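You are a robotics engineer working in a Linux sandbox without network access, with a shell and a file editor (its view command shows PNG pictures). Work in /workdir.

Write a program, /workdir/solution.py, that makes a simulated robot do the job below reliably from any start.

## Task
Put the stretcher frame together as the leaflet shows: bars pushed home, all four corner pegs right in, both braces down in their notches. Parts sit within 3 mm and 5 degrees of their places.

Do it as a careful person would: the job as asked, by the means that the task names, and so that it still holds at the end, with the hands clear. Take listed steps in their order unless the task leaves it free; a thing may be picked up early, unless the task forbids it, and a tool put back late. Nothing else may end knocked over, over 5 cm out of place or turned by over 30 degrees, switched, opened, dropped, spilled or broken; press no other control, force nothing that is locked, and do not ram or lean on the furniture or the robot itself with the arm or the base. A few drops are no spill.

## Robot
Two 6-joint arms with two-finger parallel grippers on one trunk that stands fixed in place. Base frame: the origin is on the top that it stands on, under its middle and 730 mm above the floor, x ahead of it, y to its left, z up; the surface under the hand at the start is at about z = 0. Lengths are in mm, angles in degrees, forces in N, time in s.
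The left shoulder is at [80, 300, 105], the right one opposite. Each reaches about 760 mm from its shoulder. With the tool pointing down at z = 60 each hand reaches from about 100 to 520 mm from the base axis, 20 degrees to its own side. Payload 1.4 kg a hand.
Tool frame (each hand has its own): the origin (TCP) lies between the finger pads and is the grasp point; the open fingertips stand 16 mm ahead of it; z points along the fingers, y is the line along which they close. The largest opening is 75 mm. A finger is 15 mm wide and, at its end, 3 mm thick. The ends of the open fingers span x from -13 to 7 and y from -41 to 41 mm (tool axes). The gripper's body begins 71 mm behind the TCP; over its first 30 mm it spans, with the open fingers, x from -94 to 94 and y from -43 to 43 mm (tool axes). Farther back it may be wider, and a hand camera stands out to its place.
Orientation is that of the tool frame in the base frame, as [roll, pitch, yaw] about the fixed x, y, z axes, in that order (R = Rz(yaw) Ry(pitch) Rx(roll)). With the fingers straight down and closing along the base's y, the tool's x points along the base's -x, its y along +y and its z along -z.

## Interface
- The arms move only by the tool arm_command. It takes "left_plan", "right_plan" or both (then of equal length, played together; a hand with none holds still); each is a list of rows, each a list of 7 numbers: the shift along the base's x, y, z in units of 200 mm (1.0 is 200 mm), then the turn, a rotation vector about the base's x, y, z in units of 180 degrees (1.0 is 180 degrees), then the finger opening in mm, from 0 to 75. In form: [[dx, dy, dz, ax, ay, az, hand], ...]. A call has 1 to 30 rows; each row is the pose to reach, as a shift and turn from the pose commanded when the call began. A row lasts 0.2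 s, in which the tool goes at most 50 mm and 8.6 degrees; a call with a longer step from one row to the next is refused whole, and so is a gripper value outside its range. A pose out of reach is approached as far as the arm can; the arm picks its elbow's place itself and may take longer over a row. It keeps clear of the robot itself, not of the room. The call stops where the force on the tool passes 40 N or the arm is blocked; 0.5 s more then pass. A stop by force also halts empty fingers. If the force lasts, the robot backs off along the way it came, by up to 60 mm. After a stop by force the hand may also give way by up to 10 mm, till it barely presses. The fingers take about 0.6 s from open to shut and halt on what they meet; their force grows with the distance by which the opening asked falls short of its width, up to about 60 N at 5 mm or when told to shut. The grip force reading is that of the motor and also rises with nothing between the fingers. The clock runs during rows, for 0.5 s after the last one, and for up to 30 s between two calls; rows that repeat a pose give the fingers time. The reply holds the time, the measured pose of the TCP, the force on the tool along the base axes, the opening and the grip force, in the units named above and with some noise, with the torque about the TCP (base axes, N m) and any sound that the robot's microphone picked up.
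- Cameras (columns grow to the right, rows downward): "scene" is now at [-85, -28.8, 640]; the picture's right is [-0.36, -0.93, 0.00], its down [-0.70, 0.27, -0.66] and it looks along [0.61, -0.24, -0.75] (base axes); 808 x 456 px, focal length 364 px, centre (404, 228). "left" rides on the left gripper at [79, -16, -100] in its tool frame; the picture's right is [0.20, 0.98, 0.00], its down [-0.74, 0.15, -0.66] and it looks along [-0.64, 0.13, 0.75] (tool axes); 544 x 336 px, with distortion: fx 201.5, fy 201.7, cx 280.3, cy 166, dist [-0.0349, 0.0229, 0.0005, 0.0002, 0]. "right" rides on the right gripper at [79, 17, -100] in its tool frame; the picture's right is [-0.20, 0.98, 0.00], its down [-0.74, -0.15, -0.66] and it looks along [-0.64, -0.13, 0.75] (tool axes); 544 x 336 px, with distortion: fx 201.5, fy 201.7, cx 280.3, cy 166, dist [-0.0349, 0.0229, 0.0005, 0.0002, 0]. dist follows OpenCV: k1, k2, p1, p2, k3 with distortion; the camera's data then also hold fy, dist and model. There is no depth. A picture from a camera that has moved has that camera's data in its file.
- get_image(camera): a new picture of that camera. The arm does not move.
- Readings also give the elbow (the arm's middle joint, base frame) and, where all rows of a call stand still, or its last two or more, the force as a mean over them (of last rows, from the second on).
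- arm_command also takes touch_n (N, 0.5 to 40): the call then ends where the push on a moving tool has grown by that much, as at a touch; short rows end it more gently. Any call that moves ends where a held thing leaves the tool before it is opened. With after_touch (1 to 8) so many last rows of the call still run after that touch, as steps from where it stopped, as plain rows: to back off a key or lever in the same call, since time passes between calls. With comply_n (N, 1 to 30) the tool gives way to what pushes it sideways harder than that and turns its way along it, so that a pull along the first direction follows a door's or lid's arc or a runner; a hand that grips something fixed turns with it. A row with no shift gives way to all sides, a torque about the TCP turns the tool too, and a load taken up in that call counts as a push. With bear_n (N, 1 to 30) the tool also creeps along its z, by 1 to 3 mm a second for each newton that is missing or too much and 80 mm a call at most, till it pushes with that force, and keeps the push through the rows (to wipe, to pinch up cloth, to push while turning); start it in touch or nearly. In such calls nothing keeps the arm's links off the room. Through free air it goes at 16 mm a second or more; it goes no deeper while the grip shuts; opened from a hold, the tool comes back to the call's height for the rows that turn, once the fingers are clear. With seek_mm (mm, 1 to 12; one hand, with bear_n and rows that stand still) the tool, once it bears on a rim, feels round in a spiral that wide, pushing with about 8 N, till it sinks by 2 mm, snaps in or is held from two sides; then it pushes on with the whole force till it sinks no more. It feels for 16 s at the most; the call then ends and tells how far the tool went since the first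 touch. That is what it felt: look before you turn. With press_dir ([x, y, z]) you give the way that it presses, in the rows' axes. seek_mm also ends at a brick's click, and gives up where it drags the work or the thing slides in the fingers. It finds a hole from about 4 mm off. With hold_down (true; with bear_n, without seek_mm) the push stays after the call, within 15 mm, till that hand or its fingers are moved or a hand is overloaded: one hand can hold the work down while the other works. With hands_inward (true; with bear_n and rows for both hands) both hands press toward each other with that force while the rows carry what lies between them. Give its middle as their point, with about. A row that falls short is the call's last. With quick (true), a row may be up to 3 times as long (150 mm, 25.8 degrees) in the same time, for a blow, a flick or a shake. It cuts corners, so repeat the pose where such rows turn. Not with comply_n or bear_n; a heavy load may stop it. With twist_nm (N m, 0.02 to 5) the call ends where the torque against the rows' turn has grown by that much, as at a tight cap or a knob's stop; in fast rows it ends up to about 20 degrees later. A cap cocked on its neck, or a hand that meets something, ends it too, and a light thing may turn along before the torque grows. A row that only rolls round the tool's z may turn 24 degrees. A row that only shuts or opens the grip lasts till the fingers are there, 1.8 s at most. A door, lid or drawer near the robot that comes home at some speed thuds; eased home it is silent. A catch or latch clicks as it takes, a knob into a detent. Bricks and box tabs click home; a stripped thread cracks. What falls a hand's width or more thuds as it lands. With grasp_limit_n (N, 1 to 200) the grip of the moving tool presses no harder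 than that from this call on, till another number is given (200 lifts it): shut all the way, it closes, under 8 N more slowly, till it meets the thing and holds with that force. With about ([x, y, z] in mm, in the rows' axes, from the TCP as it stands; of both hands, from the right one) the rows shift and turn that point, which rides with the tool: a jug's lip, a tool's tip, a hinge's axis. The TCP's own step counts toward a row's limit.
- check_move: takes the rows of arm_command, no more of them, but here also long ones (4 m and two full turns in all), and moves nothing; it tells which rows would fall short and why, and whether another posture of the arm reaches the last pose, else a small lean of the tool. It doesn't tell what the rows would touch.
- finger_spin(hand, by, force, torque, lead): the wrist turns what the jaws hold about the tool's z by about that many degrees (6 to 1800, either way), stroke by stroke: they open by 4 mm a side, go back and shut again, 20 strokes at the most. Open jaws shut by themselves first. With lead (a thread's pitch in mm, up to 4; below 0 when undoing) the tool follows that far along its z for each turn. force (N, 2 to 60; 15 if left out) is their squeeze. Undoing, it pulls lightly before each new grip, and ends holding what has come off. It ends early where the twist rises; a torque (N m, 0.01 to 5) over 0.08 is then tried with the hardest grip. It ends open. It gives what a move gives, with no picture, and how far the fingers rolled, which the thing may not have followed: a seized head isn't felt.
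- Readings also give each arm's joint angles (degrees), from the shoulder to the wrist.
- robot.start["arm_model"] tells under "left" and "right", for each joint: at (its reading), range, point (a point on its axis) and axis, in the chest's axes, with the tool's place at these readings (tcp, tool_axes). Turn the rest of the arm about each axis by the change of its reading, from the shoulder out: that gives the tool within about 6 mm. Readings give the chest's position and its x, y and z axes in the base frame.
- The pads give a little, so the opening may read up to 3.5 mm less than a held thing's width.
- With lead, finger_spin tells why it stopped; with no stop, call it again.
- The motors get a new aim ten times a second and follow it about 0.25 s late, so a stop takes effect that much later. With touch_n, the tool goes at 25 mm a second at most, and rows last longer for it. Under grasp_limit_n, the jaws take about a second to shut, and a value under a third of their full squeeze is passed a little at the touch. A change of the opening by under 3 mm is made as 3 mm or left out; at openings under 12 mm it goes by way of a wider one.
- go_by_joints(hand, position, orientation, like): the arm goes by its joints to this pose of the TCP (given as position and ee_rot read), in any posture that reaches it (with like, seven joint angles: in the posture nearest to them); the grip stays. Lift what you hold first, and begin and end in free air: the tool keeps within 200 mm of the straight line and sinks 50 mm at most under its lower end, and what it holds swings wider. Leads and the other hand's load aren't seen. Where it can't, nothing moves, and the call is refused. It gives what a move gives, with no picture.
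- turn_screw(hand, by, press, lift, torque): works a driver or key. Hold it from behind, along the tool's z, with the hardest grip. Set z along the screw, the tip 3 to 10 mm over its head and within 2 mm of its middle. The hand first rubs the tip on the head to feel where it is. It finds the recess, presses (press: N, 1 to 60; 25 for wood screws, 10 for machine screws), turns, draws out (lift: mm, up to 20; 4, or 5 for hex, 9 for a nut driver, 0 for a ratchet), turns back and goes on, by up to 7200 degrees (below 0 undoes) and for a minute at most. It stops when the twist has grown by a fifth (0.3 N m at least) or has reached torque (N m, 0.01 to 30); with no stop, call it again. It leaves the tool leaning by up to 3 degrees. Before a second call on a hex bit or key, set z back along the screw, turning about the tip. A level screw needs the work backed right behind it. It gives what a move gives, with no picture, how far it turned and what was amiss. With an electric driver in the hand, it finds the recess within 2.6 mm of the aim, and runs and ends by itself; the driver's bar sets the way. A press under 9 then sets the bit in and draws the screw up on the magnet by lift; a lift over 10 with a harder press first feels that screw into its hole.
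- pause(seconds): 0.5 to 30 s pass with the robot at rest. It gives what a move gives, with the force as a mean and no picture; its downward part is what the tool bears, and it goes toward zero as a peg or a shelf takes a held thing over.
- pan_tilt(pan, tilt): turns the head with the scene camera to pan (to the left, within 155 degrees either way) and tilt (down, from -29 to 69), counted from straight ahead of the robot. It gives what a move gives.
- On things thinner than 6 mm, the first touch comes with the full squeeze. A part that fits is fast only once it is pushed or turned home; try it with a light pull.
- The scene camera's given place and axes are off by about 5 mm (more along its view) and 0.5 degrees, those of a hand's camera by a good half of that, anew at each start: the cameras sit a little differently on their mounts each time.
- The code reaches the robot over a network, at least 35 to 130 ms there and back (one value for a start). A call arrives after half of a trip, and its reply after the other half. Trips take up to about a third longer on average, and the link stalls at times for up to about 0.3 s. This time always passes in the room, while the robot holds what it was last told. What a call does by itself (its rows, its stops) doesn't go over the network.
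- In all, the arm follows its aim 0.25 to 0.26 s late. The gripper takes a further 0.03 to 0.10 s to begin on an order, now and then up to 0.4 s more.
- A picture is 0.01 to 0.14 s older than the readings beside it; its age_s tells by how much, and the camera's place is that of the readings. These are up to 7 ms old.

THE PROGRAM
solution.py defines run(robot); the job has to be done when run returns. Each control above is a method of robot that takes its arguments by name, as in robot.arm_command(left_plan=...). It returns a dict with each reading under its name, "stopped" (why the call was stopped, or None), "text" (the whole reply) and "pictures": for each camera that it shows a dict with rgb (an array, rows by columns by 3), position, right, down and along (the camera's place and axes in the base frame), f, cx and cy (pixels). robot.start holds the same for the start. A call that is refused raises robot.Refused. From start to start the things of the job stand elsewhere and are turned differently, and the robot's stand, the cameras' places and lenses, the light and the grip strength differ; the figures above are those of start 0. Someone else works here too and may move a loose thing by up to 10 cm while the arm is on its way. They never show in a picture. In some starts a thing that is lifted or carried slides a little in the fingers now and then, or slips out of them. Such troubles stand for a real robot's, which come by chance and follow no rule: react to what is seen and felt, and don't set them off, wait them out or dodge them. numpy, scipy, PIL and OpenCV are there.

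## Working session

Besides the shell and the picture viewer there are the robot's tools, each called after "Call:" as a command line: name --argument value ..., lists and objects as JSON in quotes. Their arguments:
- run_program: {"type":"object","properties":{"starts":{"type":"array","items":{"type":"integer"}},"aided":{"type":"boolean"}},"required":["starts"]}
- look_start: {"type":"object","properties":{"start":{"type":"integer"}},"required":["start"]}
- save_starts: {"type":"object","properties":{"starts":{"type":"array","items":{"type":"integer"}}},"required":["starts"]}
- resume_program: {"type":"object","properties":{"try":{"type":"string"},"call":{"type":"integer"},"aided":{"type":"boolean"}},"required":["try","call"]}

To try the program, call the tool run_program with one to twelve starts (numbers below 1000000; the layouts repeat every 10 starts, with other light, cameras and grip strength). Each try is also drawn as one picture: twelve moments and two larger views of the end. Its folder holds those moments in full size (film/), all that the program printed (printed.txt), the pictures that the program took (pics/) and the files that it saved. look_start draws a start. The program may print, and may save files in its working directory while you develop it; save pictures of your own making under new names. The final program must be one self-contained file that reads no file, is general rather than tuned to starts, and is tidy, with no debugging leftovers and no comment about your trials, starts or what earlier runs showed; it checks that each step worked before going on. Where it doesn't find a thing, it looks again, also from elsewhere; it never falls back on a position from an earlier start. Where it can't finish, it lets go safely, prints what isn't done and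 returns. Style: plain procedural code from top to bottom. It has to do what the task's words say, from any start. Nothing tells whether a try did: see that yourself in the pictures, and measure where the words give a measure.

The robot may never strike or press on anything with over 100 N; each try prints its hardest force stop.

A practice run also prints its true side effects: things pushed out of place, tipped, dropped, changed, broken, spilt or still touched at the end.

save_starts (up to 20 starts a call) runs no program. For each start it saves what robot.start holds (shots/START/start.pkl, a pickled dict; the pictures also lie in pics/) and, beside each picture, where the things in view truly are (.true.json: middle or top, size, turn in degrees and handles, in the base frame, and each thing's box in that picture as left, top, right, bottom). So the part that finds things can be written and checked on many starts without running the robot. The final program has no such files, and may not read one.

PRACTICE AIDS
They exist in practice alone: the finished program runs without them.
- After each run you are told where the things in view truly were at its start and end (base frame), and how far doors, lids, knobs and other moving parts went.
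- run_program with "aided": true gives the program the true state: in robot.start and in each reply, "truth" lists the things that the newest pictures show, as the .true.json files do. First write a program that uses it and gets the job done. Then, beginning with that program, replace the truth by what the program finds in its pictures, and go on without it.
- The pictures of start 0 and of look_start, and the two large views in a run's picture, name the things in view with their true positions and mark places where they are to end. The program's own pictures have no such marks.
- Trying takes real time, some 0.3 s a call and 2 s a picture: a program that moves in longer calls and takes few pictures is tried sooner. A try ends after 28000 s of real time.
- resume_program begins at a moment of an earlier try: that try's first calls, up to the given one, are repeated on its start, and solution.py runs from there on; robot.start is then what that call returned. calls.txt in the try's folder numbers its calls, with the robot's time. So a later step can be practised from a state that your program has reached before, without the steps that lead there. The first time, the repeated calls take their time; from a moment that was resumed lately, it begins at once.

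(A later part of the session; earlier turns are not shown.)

View /workdir/runs/057_start165/film.png

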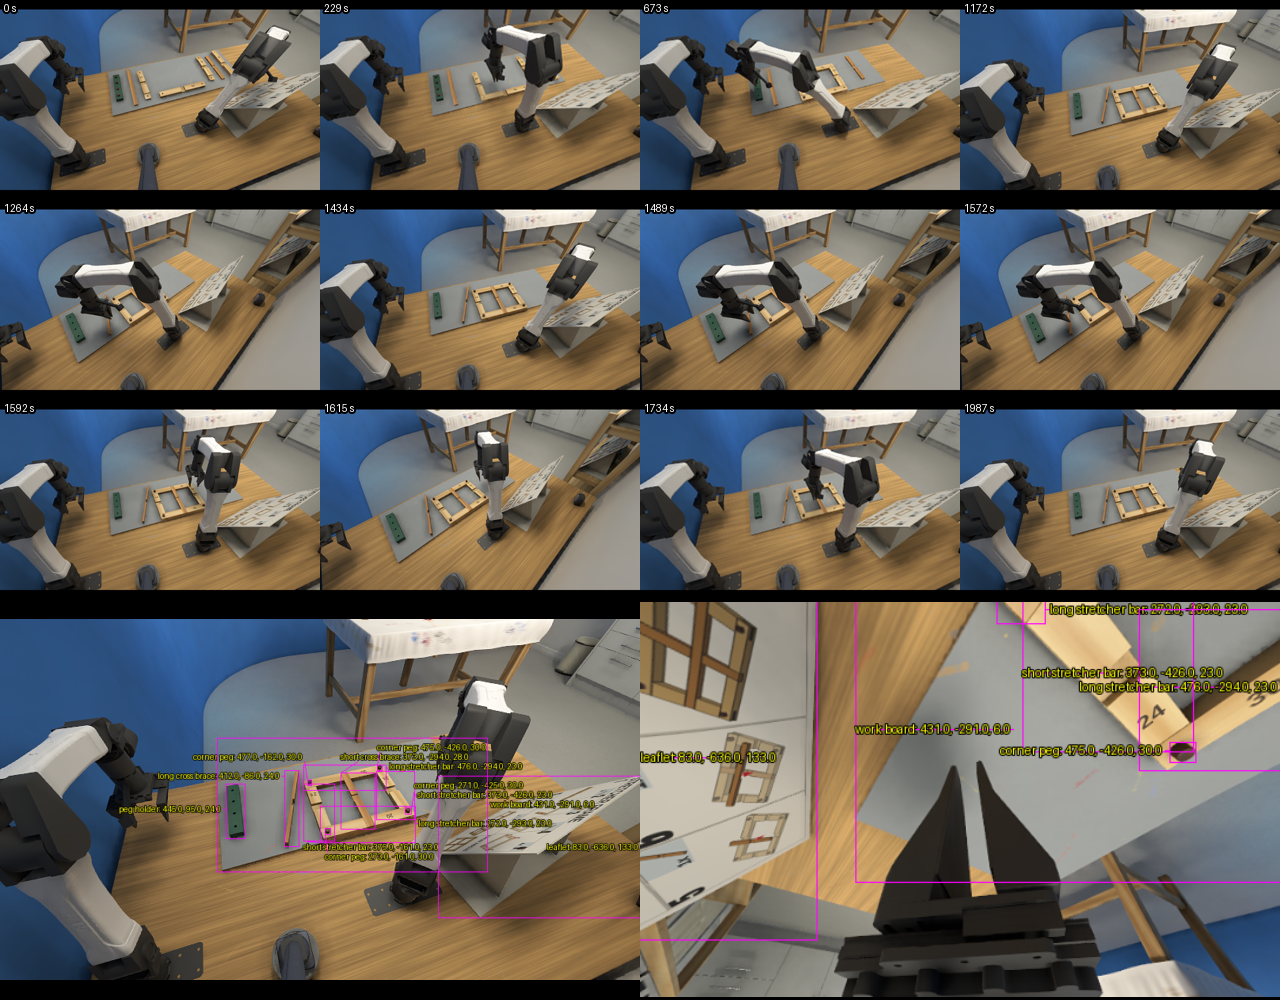

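```bash
cd /workdir && awk -F'[][]' '$2>=655 && $2<=790' runs/057_start165/looks.txt | cut -c1-190 | head -70; ls runs/057_start165/ck_*; ls runs/057_start165/ov | awk '$1>"0655" && $1<"0790"' | tr '\n' ' '
```

```text
  [657] look [ 0.2  0.3 -0.3  0.1 -0.1 -0. ] bd:55/1.0 B:98/1.0 S0:143/1.0 lb:111/1.0 sb:18/0.9 h:123/0.9 p1:25/1.0
  [659] look [-0.  -0.2 -0.2 -0.1  0.   0. ] bd:51/1.0 B:97/1.0 S0:139/1.0 lb:116/1.0 sb:18/0.8 h:101/0.9 p1:25/1.0
  [662] look [-0.2  0.3  0.   0.   0.  -0.1] bd:50/1.0 B:95/1.0 S0:134/1.0 lb:109/1.0 sb:14/0.9 h:71/0.9 p1:24/1.0
  [664] look [ 0.   0.3  0.3  0.  -0.  -0. ] bd:50/1.0 B:97/1.0 S0:134/1.0 lb:61/1.0 sb:14/0.8 h:76/0.9 p1:24/1.0
[664] lap -0.41 aside -4.7 hand 34
  [666] look [-0.3 -0.3  0.5  0.   0.1 -0. ] bd:53/1.0 B:99/1.0 S0:159/1.0 lb:55/0.9 sb:34/0.9 h:119/0.8 p1:23/1.0
[667] Trouble: the right arm stopped: what it held has slipped out
[678] found lb [ 414.8 -139.9  137.3] -> [423.6 -79.7 159. ] 12.0 [-154.5 -262.9 -156.4 -236.4  -66.9  -16.   -16.5   31.3]
  [680] look [ 0.8 -1.5  0.7  0.1  0.1  0.1] bd:113/1.0 B:80/1.0 S1:66/1.0 p0:29/1.0
  [682] look [-0.7  0.6 -0.4  0.2  0.2  0.1] bd:55/1.0 A:51/1.0 B:126/1.0 S0:124/1.0 S1:57/1.0 lb:50/0.3 sb:57/1.0 p1:29/0.7 p2:28/1.0
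  [682] look [-0.7  0.6 -0.4  0.2  0.2  0.1] bd:55/1.0 A:51/1.0 B:126/1.0 S0:124/1.0 S1:57/1.0 lb:50/0.3 sb:57/1.0 p1:30/0.7 p2:28/1.0
  [682] look [-0.7  0.6 -0.4  0.2  0.2  0.1] bd:55/1.0 A:51/1.0 B:126/1.0 S0:124/1.0 S1:57/1.0 lb:50/0.4 sb:57/1.0 p1:28/0.7 p2:28/1.0
  [682] look [-0.7  0.6 -0.4  0.2  0.2  0.1] bd:55/1.0 A:51/1.0 B:126/1.0 S0:124/1.0 S1:57/1.0 sb:56/1.0 p1:30/0.7 p2:28/1.0
  [684] look [ 0.4 -0.5  0.3  0.1 -0.1  0. ] bd:16/0.4 A:184/0.7 B:47/1.0 S0:93/1.0 S1:123/1.0 lb:156/0.7 sb:61/0.9 h:72/1.0 p0:17/1.0 p2:39/1.0 p3:35/1.0
  [686] look [ 0.2  0.9  1.3 -0.1  0.2 -0. ] bd:32/0.8 A:38/1.0 B:104/1.0 S0:100/0.8 lb:149/0.4 sb:111/1.0 h:18/1.0 p1:20/1.0 p3:35/1.0
  [686] look [ 0.2  0.9  1.4 -0.1  0.3 -0. ] bd:33/0.8 A:38/1.0 B:102/1.0 S0:99/0.8 lb:149/0.4 sb:110/1.0 h:18/1.0 p1:20/1.0 p3:35/1.0
  [686] look [ 0.4  0.8  1.2 -0.   0.2 -0.1] bd:35/0.9 A:40/1.0 B:102/1.0 S0:99/0.8 lb:142/0.4 sb:110/1.0 h:18/1.0 p1:20/1.0 p3:35/1.0
  [686] look [ 0.5  0.8  1.3 -0.   0.2 -0.1] bd:34/0.9 A:42/1.0 B:104/0.9 S0:99/0.8 lb:142/0.4 sb:110/1.0 h:18/1.0 p1:20/1.0 p3:35/1.0
[723] found lb [423.6 -76.2 159.4] -> [420.7 -88.5 159. ] 26.4 [-49.6 -53.1  18.4  -7.5  27.4]
[723] STEP the long brace isn't down
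  [725] look [-0.3 -0.8 -0.4 -0.2  0.1 -0. ] bd:35/0.8 A:187/0.7 B:44/1.0 S0:105/1.0 S1:104/1.0 lb:194/0.6 sb:64/0.8 h:14/1.0 p0:15/1.0 p1:17/1.0 p2:34/1.0 p3:36/1.0
  [727] look [ 0.3 -0.7  0.1  0.  -0.2  0.1] bd:46/1.0 A:144/0.7 B:87/0.9 S0:143/1.0 S1:95/1.0 lb:99/0.4 sb:57/1.0 p1:16/0.8 p2:36/1.0
  [727] look [ 0.3 -0.7  0.1  0.  -0.2  0.1] bd:46/1.0 A:144/0.7 B:87/0.9 S0:143/1.0 S1:95/0.9 lb:99/0.4 sb:57/1.0 p1:16/0.8 p2:36/1.0
  [727] look [ 0.6 -0.6 -0.  -0.  -0.1  0.1] bd:46/1.0 A:145/0.7 B:88/0.9 S0:141/1.0 S1:95/1.0 lb:103/0.3 sb:57/1.0 p1:16/0.9 p2:36/1.0
  [727] look [ 0.6 -0.6 -0.  -0.  -0.1  0.1] bd:46/1.0 A:145/0.7 B:88/0.9 S0:141/1.0 S1:95/1.0 lb:103/0.3 sb:57/1.0 p1:20/0.7 p2:36/1.0
[727] frame A [ 280.9 -293.2  -90.1] S0 [-0.34, 0.84, 0.01] S1 [-0.4, 0.18, -0.01] B [-0.43, 0.11, -0.03] sb [-0.55, 0.12, 0.04]
[727] gaps [ 0.8  0.4 -0.2  0.3] [-0.3  0.5 -0.4  0.4] -0.4
[727] Trouble: the hand can't get at the long brace
[748] found lb [422.  -85.8 -21. ] -> [420.4 -86.1 -20.5] 21.9 [-40.4   1.1 -11.    7.9 -51.9 -35.2  21.8 -12.5]
  [750] look [1.4 0.2 0.1 0.  0.2 0.1] bd:116/1.0 B:84/1.0 S1:61/1.0 p0:29/1.0
  [752] look [-0.5  0.3 -0.3  0.1  0.2 -0. ] bd:53/1.0 A:51/1.0 B:123/1.0 S0:125/1.0 S1:63/0.9 lb:48/0.6 sb:59/1.0 p1:29/0.8 p2:28/1.0
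  [754] look [ 0.3  0.1  0.2  0.2 -0.   0.1] bd:15/0.4 A:179/0.7 B:50/1.0 S0:84/1.0 S1:120/1.0 lb:132/0.7 sb:60/0.9 h:73/0.9 p0:17/1.0 p2:38/1.0 p3:35/1.0
  [756] look [ 0.2  0.3  0.6 -0.1  0.1 -0.2] bd:30/0.9 A:43/0.9 B:109/1.0 S0:82/1.0 lb:50/0.3 sb:119/1.0 h:25/1.0 p1:20/1.0 p3:35/1.0
  [756] look [ 0.2  0.3  0.6 -0.2  0.1 -0.2] bd:30/0.9 A:43/0.9 B:108/1.0 S0:82/1.0 lb:50/0.3 sb:119/1.0 h:25/1.0 p1:20/1.0 p3:35/1.0
  [756] look [ 0.5  0.2  0.6 -0.2  0.2 -0.2] bd:30/0.9 A:40/1.0 B:107/1.0 S0:82/1.0 lb:48/0.9 sb:119/1.0 h:24/1.0 p1:20/1.0 p3:35/1.0
[756] STEP the long brace isn't down
  [758] look [-0.3 -0.6 -0.5 -0.3  0.2 -0.1] bd:36/0.8 A:157/0.8 B:46/1.0 S0:106/1.0 S1:104/1.0 lb:204/0.7 sb:64/0.8 h:13/1.0 p0:15/1.0 p1:17/1.0 p2:34/1.0 p3:36/1.0
  [760] look [ 0.3 -0.3  0.4  0.   0.   0. ] bd:46/1.0 A:144/0.7 B:89/0.9 S0:143/1.0 S1:94/1.0 lb:99/0.3 sb:57/0.9 p1:19/0.8 p2:36/1.0
  [760] look [ 0.3 -0.3  0.4  0.   0.   0. ] bd:46/1.0 A:141/0.8 B:89/0.9 S0:143/1.0 S1:94/1.0 lb:99/0.3 sb:57/0.9 p1:19/0.8 p2:36/1.0
  [760] look [ 0.3 -0.3  0.5  0.   0.1  0. ] bd:46/1.0 A:139/0.8 B:89/1.0 S0:143/1.0 S1:94/0.9 lb:100/0.7 sb:57/0.9 p1:20/0.8 p2:36/1.0
  [760] look [ 0.3 -0.3  0.5  0.   0.   0. ] bd:46/1.0 A:138/0.8 B:89/0.9 S0:143/1.0 S1:94/0.9 sb:57/0.9 p1:19/0.8 p2:36/1.0
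[760] frame A [ 280.9 -293.3  -90.1] S0 [-0.28, 0.79, -0.02] S1 [-0.45, 0.18, 0.03] B [-0.45, 0.02, -0.09] sb [-0.56, 0.02, 0.04]
[760] gaps [ 0.8  0.3 -0.1  0.2] [-0.3  0.5 -0.4  0.3] -0.4
  [762] look [ 1.5  0.3  0.4 -0.2 -0.1 -0. ] bd:34/1.0 A:97/0.9 B:28/1.0 S0:137/1.0 S1:115/1.0 lb:191/0.4 sb:112/1.0 h:57/1.0 p1:21/1.0 p3:44/1.0
  [762] look [ 1.5  0.3  0.4 -0.2 -0.1 -0. ] bd:34/1.0 A:97/0.9 B:28/1.0 S0:137/1.0 S1:116/1.0 lb:191/0.4 sb:112/1.0 h:57/1.0 p1:21/1.0 p3:44/1.0
  [762] look [ 1.2  0.1  0.3 -0.2 -0.2  0. ] bd:35/1.0 A:97/0.9 B:28/1.0 S0:137/1.0 S1:115/1.0 lb:193/0.6 sb:112/1.0 h:57/1.0 p1:21/1.0 p3:44/1.0
  [766] look [ 1.1  0.3 -0.   0.  -0.1 -0.1] bd:30/1.0 A:103/0.9 B:29/1.0 S0:143/1.0 S1:109/1.0 lb:162/0.6 sb:129/1.0 h:30/1.0 p0:17/0.6 p1:14/1.0 p3:45/1.0
  [766] look [ 1.1  0.3 -0.   0.  -0.1 -0.1] bd:30/1.0 A:103/0.9 B:30/1.0 S0:143/1.0 S1:109/1.0 lb:164/0.6 sb:129/1.0 h:30/1.0 p0:17/0.6 p1:14/1.0 p3:45/1.0
  [766] look [ 0.9  0.1 -0.1  0.  -0.1 -0. ] bd:30/1.0 A:104/0.9 B:30/1.0 S0:143/1.0 S1:109/1.0 lb:188/0.6 sb:129/1.0 h:30/1.0 p0:17/0.6 p1:14/1.0 p3:45/1.0
  [768] look [ 0.4  0.2 -0.3  0.   0.   0. ] bd:32/1.0 A:104/0.9 B:28/1.0 S0:145/1.0 S1:112/1.0 lb:187/0.7 sb:125/1.0 h:18/0.9 p0:13/0.5 p1:17/1.0 p3:45/1.0
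  [770] look [-0.2 -0.1 -0.3 -0.  -0.   0. ] bd:34/1.0 A:99/0.9 B:25/0.9 S0:138/1.0 S1:112/1.0 lb:186/0.7 sb:121/1.0 h:17/1.0 p0:13/0.7 p1:17/1.0 p3:45/1.0
  [773] look [ 0.2  0.1 -0.1 -0.  -0.1  0. ] bd:37/1.0 A:93/0.9 B:23/1.0 S0:132/1.0 S1:110/1.0 lb:154/0.6 sb:114/1.0 h:19/0.9 p1:18/1.0 p3:45/1.0
  [773] look [ 0.2  0.1 -0.1 -0.  -0.1  0. ] bd:37/1.0 A:93/0.9 B:23/1.0 S0:132/1.0 S1:110/1.0 lb:155/0.6 sb:114/1.0 h:19/1.0 p1:18/1.0 p3:45/1.0
  [773] look [ 0.2  0.  -0.1 -0.  -0.1  0. ] bd:36/1.0 A:94/0.9 B:23/1.0 S0:132/1.0 S1:110/1.0 lb:185/0.7 sb:114/1.0 h:19/1.0 p1:18/1.0 p3:45/1.0
  [775] look [ 0.1  0.2  0.   0.  -0.1 -0.1] bd:38/1.0 A:93/0.9 B:20/1.0 S0:136/1.0 S1:109/1.0 lb:156/0.6 sb:114/1.0 p1:19/1.0 p3:45/1.0
  [775] look [ 0.1  0.2  0.   0.  -0.1 -0.1] bd:38/1.0 A:93/0.9 B:21/1.0 S0:136/1.0 S1:110/1.0 lb:156/0.6 sb:114/1.0 p1:19/1.0 p3:45/1.0
  [775] look [ 0.   0.1 -0.1  0.  -0.1 -0.1] bd:38/1.0 A:93/0.9 B:21/1.0 S0:135/1.0 S1:109/1.0 lb:188/0.7 sb:114/1.0 p1:19/1.0 p3:45/1.0
  [777] look [ 0.4  0.3 -0.2  0.  -0.1  0.1] bd:41/1.0 A:90/0.9 B:18/0.9 S0:125/1.0 S1:106/1.0 lb:90/0.3 sb:111/1.0 p1:14/1.0 p3:44/1.0
  [777] look [ 0.4  0.3 -0.2  0.  -0.1  0.1] bd:40/1.0 A:89/0.9 B:18/0.9 S0:125/1.0 S1:106/1.0 lb:91/0.3 sb:111/1.0 p1:14/1.0 p3:44/1.0
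  [777] look [ 0.3  0.1 -0.3  0.  -0.1  0.1] bd:40/1.0 A:90/0.9 B:18/0.9 S0:125/1.0 S1:106/1.0 lb:191/0.7 sb:111/1.0 p1:14/1.0 p3:44/1.0
  [780] look [ 0.3  0.6 -0.1  0.1  0.  -0. ] bd:45/1.0 A:77/0.8 B:16/1.0 S0:113/1.0 S1:92/1.0 lb:92/0.3 sb:102/1.0 p1:16/1.0 p2:26/0.7 p3:41/1.0
  [780] look [ 0.3  0.6 -0.1  0.1  0.  -0. ] bd:45/1.0 A:77/0.8 B:15/1.0 S0:113/1.0 S1:92/1.0 lb:92/0.3 sb:102/1.0 p1:16/1.0 p2:26/0.7 p3:41/1.0
  [780] look [ 0.2  0.4 -0.2  0.1  0.  -0. ] bd:45/1.0 A:77/0.8 B:16/1.0 S0:113/1.0 S1:92/1.0 lb:190/0.7 sb:102/1.0 p1:16/1.0 p2:26/0.7 p3:41/1.0
  [782] look [ 0.5  0.3  0.3 -0.1 -0.1 -0.1] bd:44/1.0 A:74/0.8 B:14/0.9 S0:102/1.0 S1:71/1.0 lb:102/0.3 sb:95/0.9 p1:19/1.0 p2:20/0.8 p3:39/1.0
  [782] look [ 0.5  0.3  0.3 -0.1 -0.1 -0.1] bd:44/1.0 A:74/0.8 B:14/0.9 S0:102/1.0 S1:71/1.0 lb:102/0.3 sb:95/0.9 p1:19/1.0 p2:20/0.8 p3:39/1.0
  [782] look [ 0.4  0.2  0.2 -0.1 -0.1 -0.1] bd:44/1.0 A:74/0.8 B:14/0.9 S0:101/1.0 S1:71/1.0 lb:191/0.7 sb:95/0.9 p1:19/1.0 p2:21/0.8 p3:39/1.0
  [785] look [ 0.5  0.6  0.3  0.   0.1 -0.1] bd:22/1.0 A:54/0.9 B:12/0.8 S0:88/1.0 S1:64/1.0 lb:86/0.2 sb:88/1.0 p1:19/1.0 p2:20/0.8 p3:38/1.0
  [785] look [ 0.5  0.6  0.3  0.   0.1 -0.1] bd:22/1.0 A:54/0.9 B:12/0.8 S0:88/1.0 S1:64/1.0 lb:86/0.2 sb:88/1.0 p1:19/1.0 p2:20/0.8 p3:38/1.0
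  [785] look [ 0.4  0.4  0.2  0.   0.1 -0. ] bd:21/1.0 A:52/0.9 B:13/0.8 S0:90/1.0 S1:64/1.0 lb:188/0.7 sb:88/1.0 p1:19/1.0 p2:20/0.8 p3:38/1.0
[785] Trouble: the arm can't reach [363. -67.  39.]
runs/057_start165/ck_1005.pkl
runs/057_start165/ck_1018.pkl
runs/057_start165/ck_14.pkl
runs/057_start165/ck_154.pkl
runs/057_start165/ck_228.pkl
runs/057_start165/ck_309.pkl
runs/057_start165/ck_375.pkl
runs/057_start165/ck_447.pkl
runs/057_start165/ck_48.pkl
runs/057_start165/ck_542.pkl
runs/057_start165/ck_602.pkl
runs/057_start165/ck_647.pkl
runs/057_start165/ck_723.pkl
runs/057_start165/ck_756.pkl
runs/057_start165/ck_794.pkl
runs/057_start165/ck_863.pkl
runs/057_start165/ck_888.pkl
runs/057_start165/ck_940.pkl
runs/057_start165/ck_953.pkl
runs/057_start165/ck_966.pkl
runs/057_start165/ck_979.pkl
runs/057_start165/ck_992.pkl
0657.jpg 0659.jpg 0662.jpg 0664.jpg 0666.jpg 0680.jpg 0682.jpg 0684.jpg 0686.jpg 0725.jpg 0727.jpg 0750.jpg 0752.jpg 0754.jpg 0756.jpg 0758.jpg 0760.jpg 0762.jpg 0766.jpg 0768.jpg 0770.jpg 0773.jpg 0775.jpg 0777.jpg 0780.jpg 0782.jpg 0785.jpg 0788.jpg 
```

```bash
cd /workdir; ls; wc -l src/*.py; cat mkfinal; cat mkr; cat mk
```

```text
bak
dev
mk
mkfinal
mkr
pics
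runs
shots
solution.py
src
start0
tmp
   73 src/10_geom.py
   87 src/20_models.py
  244 src/30_vision.py
   53 src/35_fingers.py
  280 src/40_arm.py
  150 src/45_search.py
  177 src/50_look.py
  293 src/60_hand.py
  528 src/70_job.py
  143 src/80_run.py
 2028 total
#!/bin/bash
cd /workdir; cat src/[0-9]*.py | grep -v -E '^\s*(DEBUG|view\.debug)' > solution.py; python3 -m py_compile solution.py; rm -rf __pycache__; grep -n -i debug solution.py; wc -l solution.py
#!/bin/bash
# mkr driver run call
cd /workdir; cat src/[0-9]*.py dev/dbg.py dev/$1.py | sed "s#__CK__#/workdir/runs/$2/ck_$3.pkl#" > solution.py; python3 -m py_compile solution.py; rm -rf __pycache__
#!/bin/bash
cd /workdir; cat src/[0-9]*.py dev/dbg.py dev/$1.py > solution.py; python3 -m py_compile solution.py; rm -rf __pycache__
```

```bash
cd /workdir; cat src/10_geom.py src/20_models.py src/45_search.py
```

```text
"""Puts the stretcher frame together with one arm, in the leaflet's order: bars, corner pegs, braces.

The head's camera finds the board and the parts. After that, the parts' shapes are fitted to each picture of the hand's camera,
which tells both where they are and where the hand truly is. Every step is looked at afterwards, and done again if it didn't work.
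Poses are 4 x 4 matrices in the base frame; lengths are in mm and angles in degrees. A "spread" is a pose's covariance.
"""
from contextlib import suppress
from dataclasses import dataclass, replace
from itertools import product
from types import SimpleNamespace

import cv2
import numpy as np
from scipy.spatial.transform import Rotation

X, Y, Z = np.eye(3)


# ---------------------------------------------------------------- poses

def pose(position=(0, 0, 0), rotation=np.eye(3)):
    T = np.eye(4)
    T[:3, :3], T[:3, 3] = rotation, position
    return T


def turn(axis, degrees):
    return cv2.Rodrigues(np.radians(degrees) * np.asarray(axis, float))[0]


def rotvec(R):
    """The rotation vector of R, in degrees."""
    return np.degrees(Rotation.from_matrix(R).as_rotvec())


def inverse(T):
    return pose(-T[:3, :3].T @ T[:3, 3], T[:3, :3].T)


def place_of(T, points):
    return np.asarray(points, float) @ T[:3, :3].T + T[:3, 3]


def nudged(T, step, pivot=None):
    """T shifted by step[:3] (mm) and turned by step[3:] (degrees) about the pivot."""
    pivot = T[:3, 3] if pivot is None else pivot
    R = turn(step[3:], 1)
    return pose(pivot + R @ (T[:3, 3] - pivot) + step[:3], R @ T[:3, :3])


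def lifted(T, mm):
    return pose(mm * Z) @ T


def gap(goal, T):
    """The step that takes T to goal."""
    return np.r_[goal[:3, 3] - T[:3, 3], rotvec(goal[:3, :3] @ T[:3, :3].T)]


def yaw_of(T):
    return np.degrees(np.arctan2(T[1, 0], T[0, 0]))


def flat_pose(x, y, z, yaw):
    return pose((x, y, z), turn(Z, yaw))


def norm(v):
    return float(np.linalg.norm(v))


def unit(v):
    return v / np.linalg.norm(v, axis=-1, keepdims=True)


# ---------------------------------------------------------------- the parts' shapes
# A part's own frame: x along it, z up from its underside (a peg's: from under its head).

BOARD_TOP, BAR_TOP, BAR_HALF, NOTCH_HALF, NOTCH_FLOOR = 12., 20.5, 17.9, 12.55, 9.5
LONG_HOLE, SHORT_HOLE = 132., 102.
BRACE_TOP, BRACE_HALF, BRACE_SEAT, LAP_HALF, LAP_FLOOR = 10.3, 11.9, 10., 12.6, 4.9
HOLDER_TOP, HEAD_TOP, HEAD_RADIUS, PEG_TIP = 22.5, 11.8, 7.3, np.array([0, 0, -19.3])
SIZES = {"board": (880, 350, BOARD_TOP), "long bar": (300, 36, BAR_TOP), "short bar": (240, 36, BAR_TOP),
         "long brace": (299, 24, BRACE_TOP), "short brace": (238, 24, BRACE_TOP), "holder": (200, 40, HOLDER_TOP),
         "peg": (15, 15, HEAD_TOP)}

# Rough colours, as [log brightness, log red/blue, log green/red].
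WOOD, BRACE, GREY = np.array([.15, .45, -.16]), np.array([-.05, .68, -.29]), np.array([0., 0, 0])
GREEN, BROWN, TABLE = np.array([-.85, -.2, .35]), np.array([-1.15, .46, -.29]), np.array([-.1, .66, -.23])
SHADE = np.array([-.65, .05, -.02])


def segment(a, b, spacing=1.0):
    """Points along an edge, as rows of [place, step to the next, number]."""
    a, b = np.array(a, float), np.array(b, float)
    n = max(1, round(norm(b - a) / spacing) - 1)
    t = np.arange(1, n + 1)[:, None] / (n + 1)
    return np.c_[a + t * (b - a), np.tile((b - a) / (n + 1), (n, 1)), np.arange(n) - n // 2]


def circle(x, z, radius, n=32):
    a = np.arange(n) * 2 * np.pi / n
    c, s, zero = radius * np.cos(a), radius * np.sin(a), np.zeros(n)
    return np.c_[x + c, s, z + zero, -s * 2 * np.pi / n, c * 2 * np.pi / n, zero, np.arange(n) * 2]


def extruded(half_outline, half_width, spacing=1.0):
    """The edges of a part whose side view is this outline and its mirror image."""
    outline = list(half_outline) + [(-x, z) for x, z in reversed(half_outline)]
    edges = []
    for (x0, z0), (x1, z1) in zip(outline, outline[1:] + outline[:1]):
        edges.append(segment((x0, -half_width, z0), (x0, half_width, z0), spacing))
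        edges += [segment((x0, y, z0), (x1, y, z1), spacing) for y in (-half_width, half_width)]
    return edges


def shape(colour, side, edges, slabs=(), holes=(), rods=(), slot=None):
    """slabs: (x0, x1, half width, z0, z1), mirrored in x, as is the shaded slot; holes: (x, z, radius); rods: (radius, z0, z1)."""
    boxes = np.array([[(a, -y, z0), (b, y, z1)] for x0, x1, y, z0, z1 in slabs
                      for a, b in (((x0, x1), (-x1, -x0)) if x0 else ((-x1, x1),))])
    edges = edges + [circle(*hole) for hole in holes] + [circle(0, z, r) for r, z0, z1 in rods for z in (z0, z1)]
    return SimpleNamespace(colour=colour, side=side, edges=np.vstack(edges), boxes=boxes, holes=holes, rods=rods, slot=slot)


def long_bar_shape():
    end, slot, low, high = 150, 114, 7.1, 14
    outline = [(end, 0), (end, low), (slot, low), (slot, high), (end, high), (end, BAR_TOP),
               (NOTCH_HALF, BAR_TOP), (NOTCH_HALF, NOTCH_FLOOR)]
    slabs = [(0, end, BAR_HALF, 0, low), (0, slot, BAR_HALF, low, NOTCH_FLOOR), (NOTCH_HALF, slot, BAR_HALF, NOTCH_FLOOR, high),
             (NOTCH_HALF, end, BAR_HALF, high, BAR_TOP)]
    return shape(WOOD, WOOD + SHADE, extruded(outline, BAR_HALF), slabs, [(x, BAR_TOP, 4.05) for x in (-LONG_HOLE, LONG_HOLE)],
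                 slot=(slot - .1, end - .01, BAR_HALF - .01, low - .01, high + .01))


def short_bar_shape():
    shoulder, taper, tip, low, high, half = 84, 115.8, 119.8, 6.9, 13.5, 17.8
    edges = extruded([(shoulder, 0), (shoulder, BAR_TOP), (NOTCH_HALF, BAR_TOP), (NOTCH_HALF, NOTCH_FLOOR)], BAR_HALF)
    for s in (-1, 1):
        edges += [segment((s * tip, 3 - half, z), (s * tip, half - 3, z)) for z in (low + 1.5, high - 1.4)]
        for z in (low, high):
            edges.append(segment((s * shoulder, -half, z), (s * shoulder, half, z)))
            edges += [segment((s * shoulder, y, z), (s * taper, y, z)) for y in (-half, half)]
    slabs = [(0, shoulder, BAR_HALF, 0, NOTCH_FLOOR), (NOTCH_HALF, shoulder, BAR_HALF, NOTCH_FLOOR, BAR_TOP),
             (shoulder, taper, half, low, high), (shoulder, tip, half - 3, low + 1.5, high - 1.4)]
    return shape(WOOD, WOOD + SHADE, edges, slabs, [(x, high, 3.8) for x in (-SHORT_HOLE, SHORT_HOLE)])


SHAPES = {
    "board": shape(GREY, TABLE + SHADE, extruded([(440, 0), (440, BOARD_TOP)], 175, 2), [(0, 440, 175, 0, BOARD_TOP)]),
    "long bar": long_bar_shape(),
    "short bar": short_bar_shape(),
    "short brace": shape(BRACE, BRACE + SHADE,
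                         extruded([(119.2, 0), (119.2, BRACE_TOP), (LAP_HALF, BRACE_TOP), (LAP_HALF, LAP_FLOOR)], BRACE_HALF),
                         [(0, 119.2, BRACE_HALF, 0, LAP_FLOOR), (LAP_HALF, 119.2, BRACE_HALF, LAP_FLOOR, BRACE_TOP)]),
    "long brace": shape(BRACE, BRACE + SHADE,
                        extruded([(LAP_HALF, LAP_FLOOR), (LAP_HALF, 0), (149.5, 0), (149.5, BRACE_TOP)], BRACE_HALF),
                        [(LAP_HALF, 149.5, BRACE_HALF, 0, LAP_FLOOR), (0, 149.5, BRACE_HALF, LAP_FLOOR, BRACE_TOP)]),
    "holder": shape(GREEN, GREEN, extruded([(100.3, 0), (100.3, HOLDER_TOP)], 20), [(0, 100.3, 20, 0, HOLDER_TOP)]),
    "peg": shape(BROWN, BROWN, [], rods=[(HEAD_RADIUS, .2, HEAD_TOP - .5), (3.5, -16.3, .2), (1.9, PEG_TIP[2], -16.3)]),
}


# ---------------------------------------------------------------- searching pictures for the board and the parts

def scene_view(robot, arms):
    """A new picture of the head's camera, with the pixels that the arms cover marked."""
    picture = robot.get_image(camera="scene")["pictures"]["scene"]
    view = make_view(picture, camera_pose(picture))
    for arm in arms:
        tool, points, _ = links(arm, arm.q)
        gripper = place_of(tool, [(-30, 0, -85), (70, 0, -115), (-10, 0, -70), (0, 0, -15)])
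        chain = np.vstack([points[0] * (1, 1, 0), points[1:], gripper])
        if arm.load and arm.load.kind != "peg":
            chain = np.vstack([chain, place_of(tool @ arm.in_hand, [(-120, 0, 0), (120, 0, 0)])])
        for centre in place_of(inverse(view.camera), np.linspace(chain[:-1], chain[1:], 12).reshape(-1, 3)):
            if centre[2] > 60:
                radius = int(56 * view.f[0] * norm(centre) / centre[2] ** 2)
                cv2.circle(view.hidden, project(view, centre[None])[0].astype(int).tolist(), radius, 1, -1)
    return view


def ground_grid(origin, half_x, half_y, cell):
    """Points of the plane z = 0 of a pose, as rows by columns by 3."""
    x, y = np.meshgrid(np.arange(-half_x, half_x + 1, cell), np.arange(-half_y, half_y + 1, cell))
    return place_of(origin, np.dstack([x, y, 0 * x]))


def tones_at(view, points):
    """The colours that the picture shows at a grid of points; not a number where they are out of sight."""
    local = place_of(inverse(view.camera), points.reshape(-1, 3))
    pixels = project(view, local)
    tone = cv2.remap(view.tone, pixels.reshape(*points.shape[:2], 2).astype(np.float32), None, cv2.INTER_LINEAR)
    tone[~(in_sight(view, pixels) & (local[:, 2] > 30)).reshape(points.shape[:2])] = np.nan
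    return tone


def covers(part, points, margin=0):
    """Which points lie over or under the part."""
    local = np.abs(place_of(inverse(part.pose), points))
    length, width = SIZES[part.kind][:2]
    return (local[..., 0] < length / 2 + margin) & (local[..., 1] < width / 2 + margin)


def floor_under(parts, points):
    """The height of what lies under each point."""
    sky = points.mean(0) + 1e5 * Z
    return sky[2] + cast(parts, sky, points - sky)[0] * (points[:, 2] - sky[2])


def at_rest(kind, where, others):
    """The pose of a part that is let down at this place, on the board or on what lies there."""
    length, width, height = SIZES[kind]
    level = flat_pose(*where[:2, 3], 0, yaw_of(where))
    points = ground_grid(np.eye(4), length / 2, width / 2, 4).reshape(-1, 3)
    floor = np.maximum(floor_under(others, place_of(level, points)), BOARD_TOP)
    slopes = ground_grid(np.eye(4), 14, 14, 1).reshape(-1, 3) * (.015, .03, 0)
    heights = (floor - slopes @ points.T).max(1)
    lean = turn(np.cross(slopes[heights.argmin()], Z), np.degrees(1))
    return lifted(level, heights.min() + height / 2) @ pose(rotation=lean) @ pose(-height / 2 * Z)


def best_rectangle(evidence, grid, length, width, weights):
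    """The score and flat pose of the best rectangle; `weights` tells what the evidence within each margin about it counts."""
    cell = norm(grid[0, 1] - grid[0, 0])
    middle = (np.array(evidence.shape[::-1]) - 1) / 2
    side = int(2 * norm(middle)) + 1
    size = lambda margin: tuple(2 * round((mm / 2 + margin) / cell) for mm in (length, width))
    total = lambda image, margin: cv2.boxFilter(image, -1, size(margin), normalize=False, borderType=cv2.BORDER_CONSTANT)
    best = (-np.inf, None, 0)
    for angle in np.arange(0, 180, 1.5):
        warp = cv2.getRotationMatrix2D(tuple(middle), angle, 1)
        warp[:, 2] += side / 2 - middle
        turned = cv2.warpAffine(evidence.astype(np.float32), warp, (side, side))
        _, score, _, at = cv2.minMaxLoc(sum(weight * total(turned, margin) for margin, weight in weights.items()))
        if score > best[0]:
            best = (score, cv2.invertAffineTransform(warp) @ (at[0] - .5, at[1] - .5, 1), angle)
    score, (column, row), angle = best
    across, down = grid[0, 1] - grid[0, 0], grid[1, 0] - grid[0, 0]
    yaw = angle + np.degrees(np.arctan2(across[1], across[0]))
    return score * cell ** 2, flat_pose(*(grid[0, 0] + column * across + row * down), yaw)


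def find_board(view):
    """The grey board on the wooden table, or None."""
    grid = ground_grid(pose((400, 0, BOARD_TOP)), 360, 960, 6)
    warmth = tones_at(view, grid)[..., 1]
    if np.isfinite(warmth).mean() < .1:
        return None
    evidence = np.nan_to_num(np.clip((np.nanpercentile(warmth[:, :70], 75) - .33 - warmth) / .12, -1, 1))
    _, where = best_rectangle(evidence, grid, *SIZES["board"][:2], {-24: -1, 0: 2, 24: -1})
    board = Part("board", flat_pose(*where[:2, 3], 0, yaw_of(where) % 180), lying(12, 1.5))
    fit(view, [board], spread_of(.01, .01, 4, .3, .3, .01), view.camera[:3, 3])
    return board if board.seen > 60 and board.share > .5 else None


def evidence_of(kind, views, board, grid):
    """For each point of the grid: up to 1 where a part of this kind shows over it, down to -1 where none does."""
    total, on_board = np.zeros(grid.shape[:2]), covers(board, grid, -4)
    for view in views:
        low, high = (tones_at(view, grid + z * Z) for z in (2, SIZES[kind][2] - 1))
        ground = low[on_board & np.isfinite(low[..., 0])]
        if len(ground) < 500:
            continue
        grey = np.median(ground[ground[:, 1] < np.percentile(ground[:, 1], 70)], axis=0)
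        channel, step = (2, .14) if kind == "holder" else (1, .2)
        total += np.nan_to_num(np.clip((np.minimum(low, high)[..., channel] - grey[channel] - step) / step * 1.7, -1, 1))
    return np.clip(total, -1, 1) * (on_board | (kind == "holder"))


def search(views, known, kinds):
    """Rough poses of parts of these kinds, as (kind, pose), apart from the parts that are known: the board and what lies on it."""
    board = known[0]
    grid = ground_grid(lifted(board.pose, BOARD_TOP), 480, 210, 3)
    evidence = {kind: evidence_of(kind, views, board, grid) for kind in kinds}
    free, kinds, found = np.ones(grid.shape[:2]), list(kinds), []
    for part in known[1:]:
        free[covers(part, grid, 3) & (part.kind != "peg")] = 0
    best = {kind: (np.inf, None) for kind in kinds}
    while kinds:
        fresh = set()
        while (kind := max(kinds, key=lambda k: best[k][0])) not in fresh:
            best[kind] = best_rectangle(evidence[kind] * free, grid, *SIZES[kind][:2], {0: 1.5, 6: -.5})
            fresh.add(kind)
        inside = covers(Part(kind, best[kind][1], None), grid)
        if (evidence[kind] * free)[inside].mean() > .25:
            found.append((kind, best[kind][1]))
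        free[cv2.dilate(inside.astype(np.uint8), np.ones((3, 3))) > 0] = 0
        kinds.remove(kind)
    return found


def dark_spots(views, known, last):
    """The likeliest places for the head of a fallen peg, not far from its last place."""
    heads = ground_grid(known[0].pose, 480, 220, 3)
    heads[..., 2] = floor_under(known, heads.reshape(-1, 3)).reshape(heads.shape[:2]) + HEAD_RADIUS
    votes = np.zeros(heads.shape[:2])
    for view in views:
        tone, eye = tones_at(view, heads), view.camera[:3, 3]
        depth, behind = (a.reshape(*votes.shape, -1) for a in cast(known, eye, heads.reshape(-1, 3) - eye))
        bare = np.isfinite(tone[..., 0]) & (behind == GREY).all(2)
        if bare.sum() > 500:
            tone = tone - np.median(tone[bare], axis=0)
            dark = ((tone[..., 0] < -.45) & (tone[..., 2] < -.1)).astype(np.uint8)
            stripes = sum(cv2.morphologyEx(cv2.dilate(dark, np.ones((3, 3))), cv2.MORPH_OPEN, np.ones(line))
                          for line in ((1, 19), (19, 1)))
            plain = np.isfinite(tone[..., 0]) & (depth[..., 0] > 1) & (behind[..., 0] > -.3) & (stripes == 0)
            votes += plain * (1.5 * dark - .5)
    votes = cv2.blur(votes, (3, 3)) - np.linalg.norm(heads - last, axis=2) / 300
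    peaks = (votes > 0) & (votes == cv2.dilate(votes, np.ones((15, 15))))
    return heads[peaks][np.argsort(-votes[peaks])[:3]]
```

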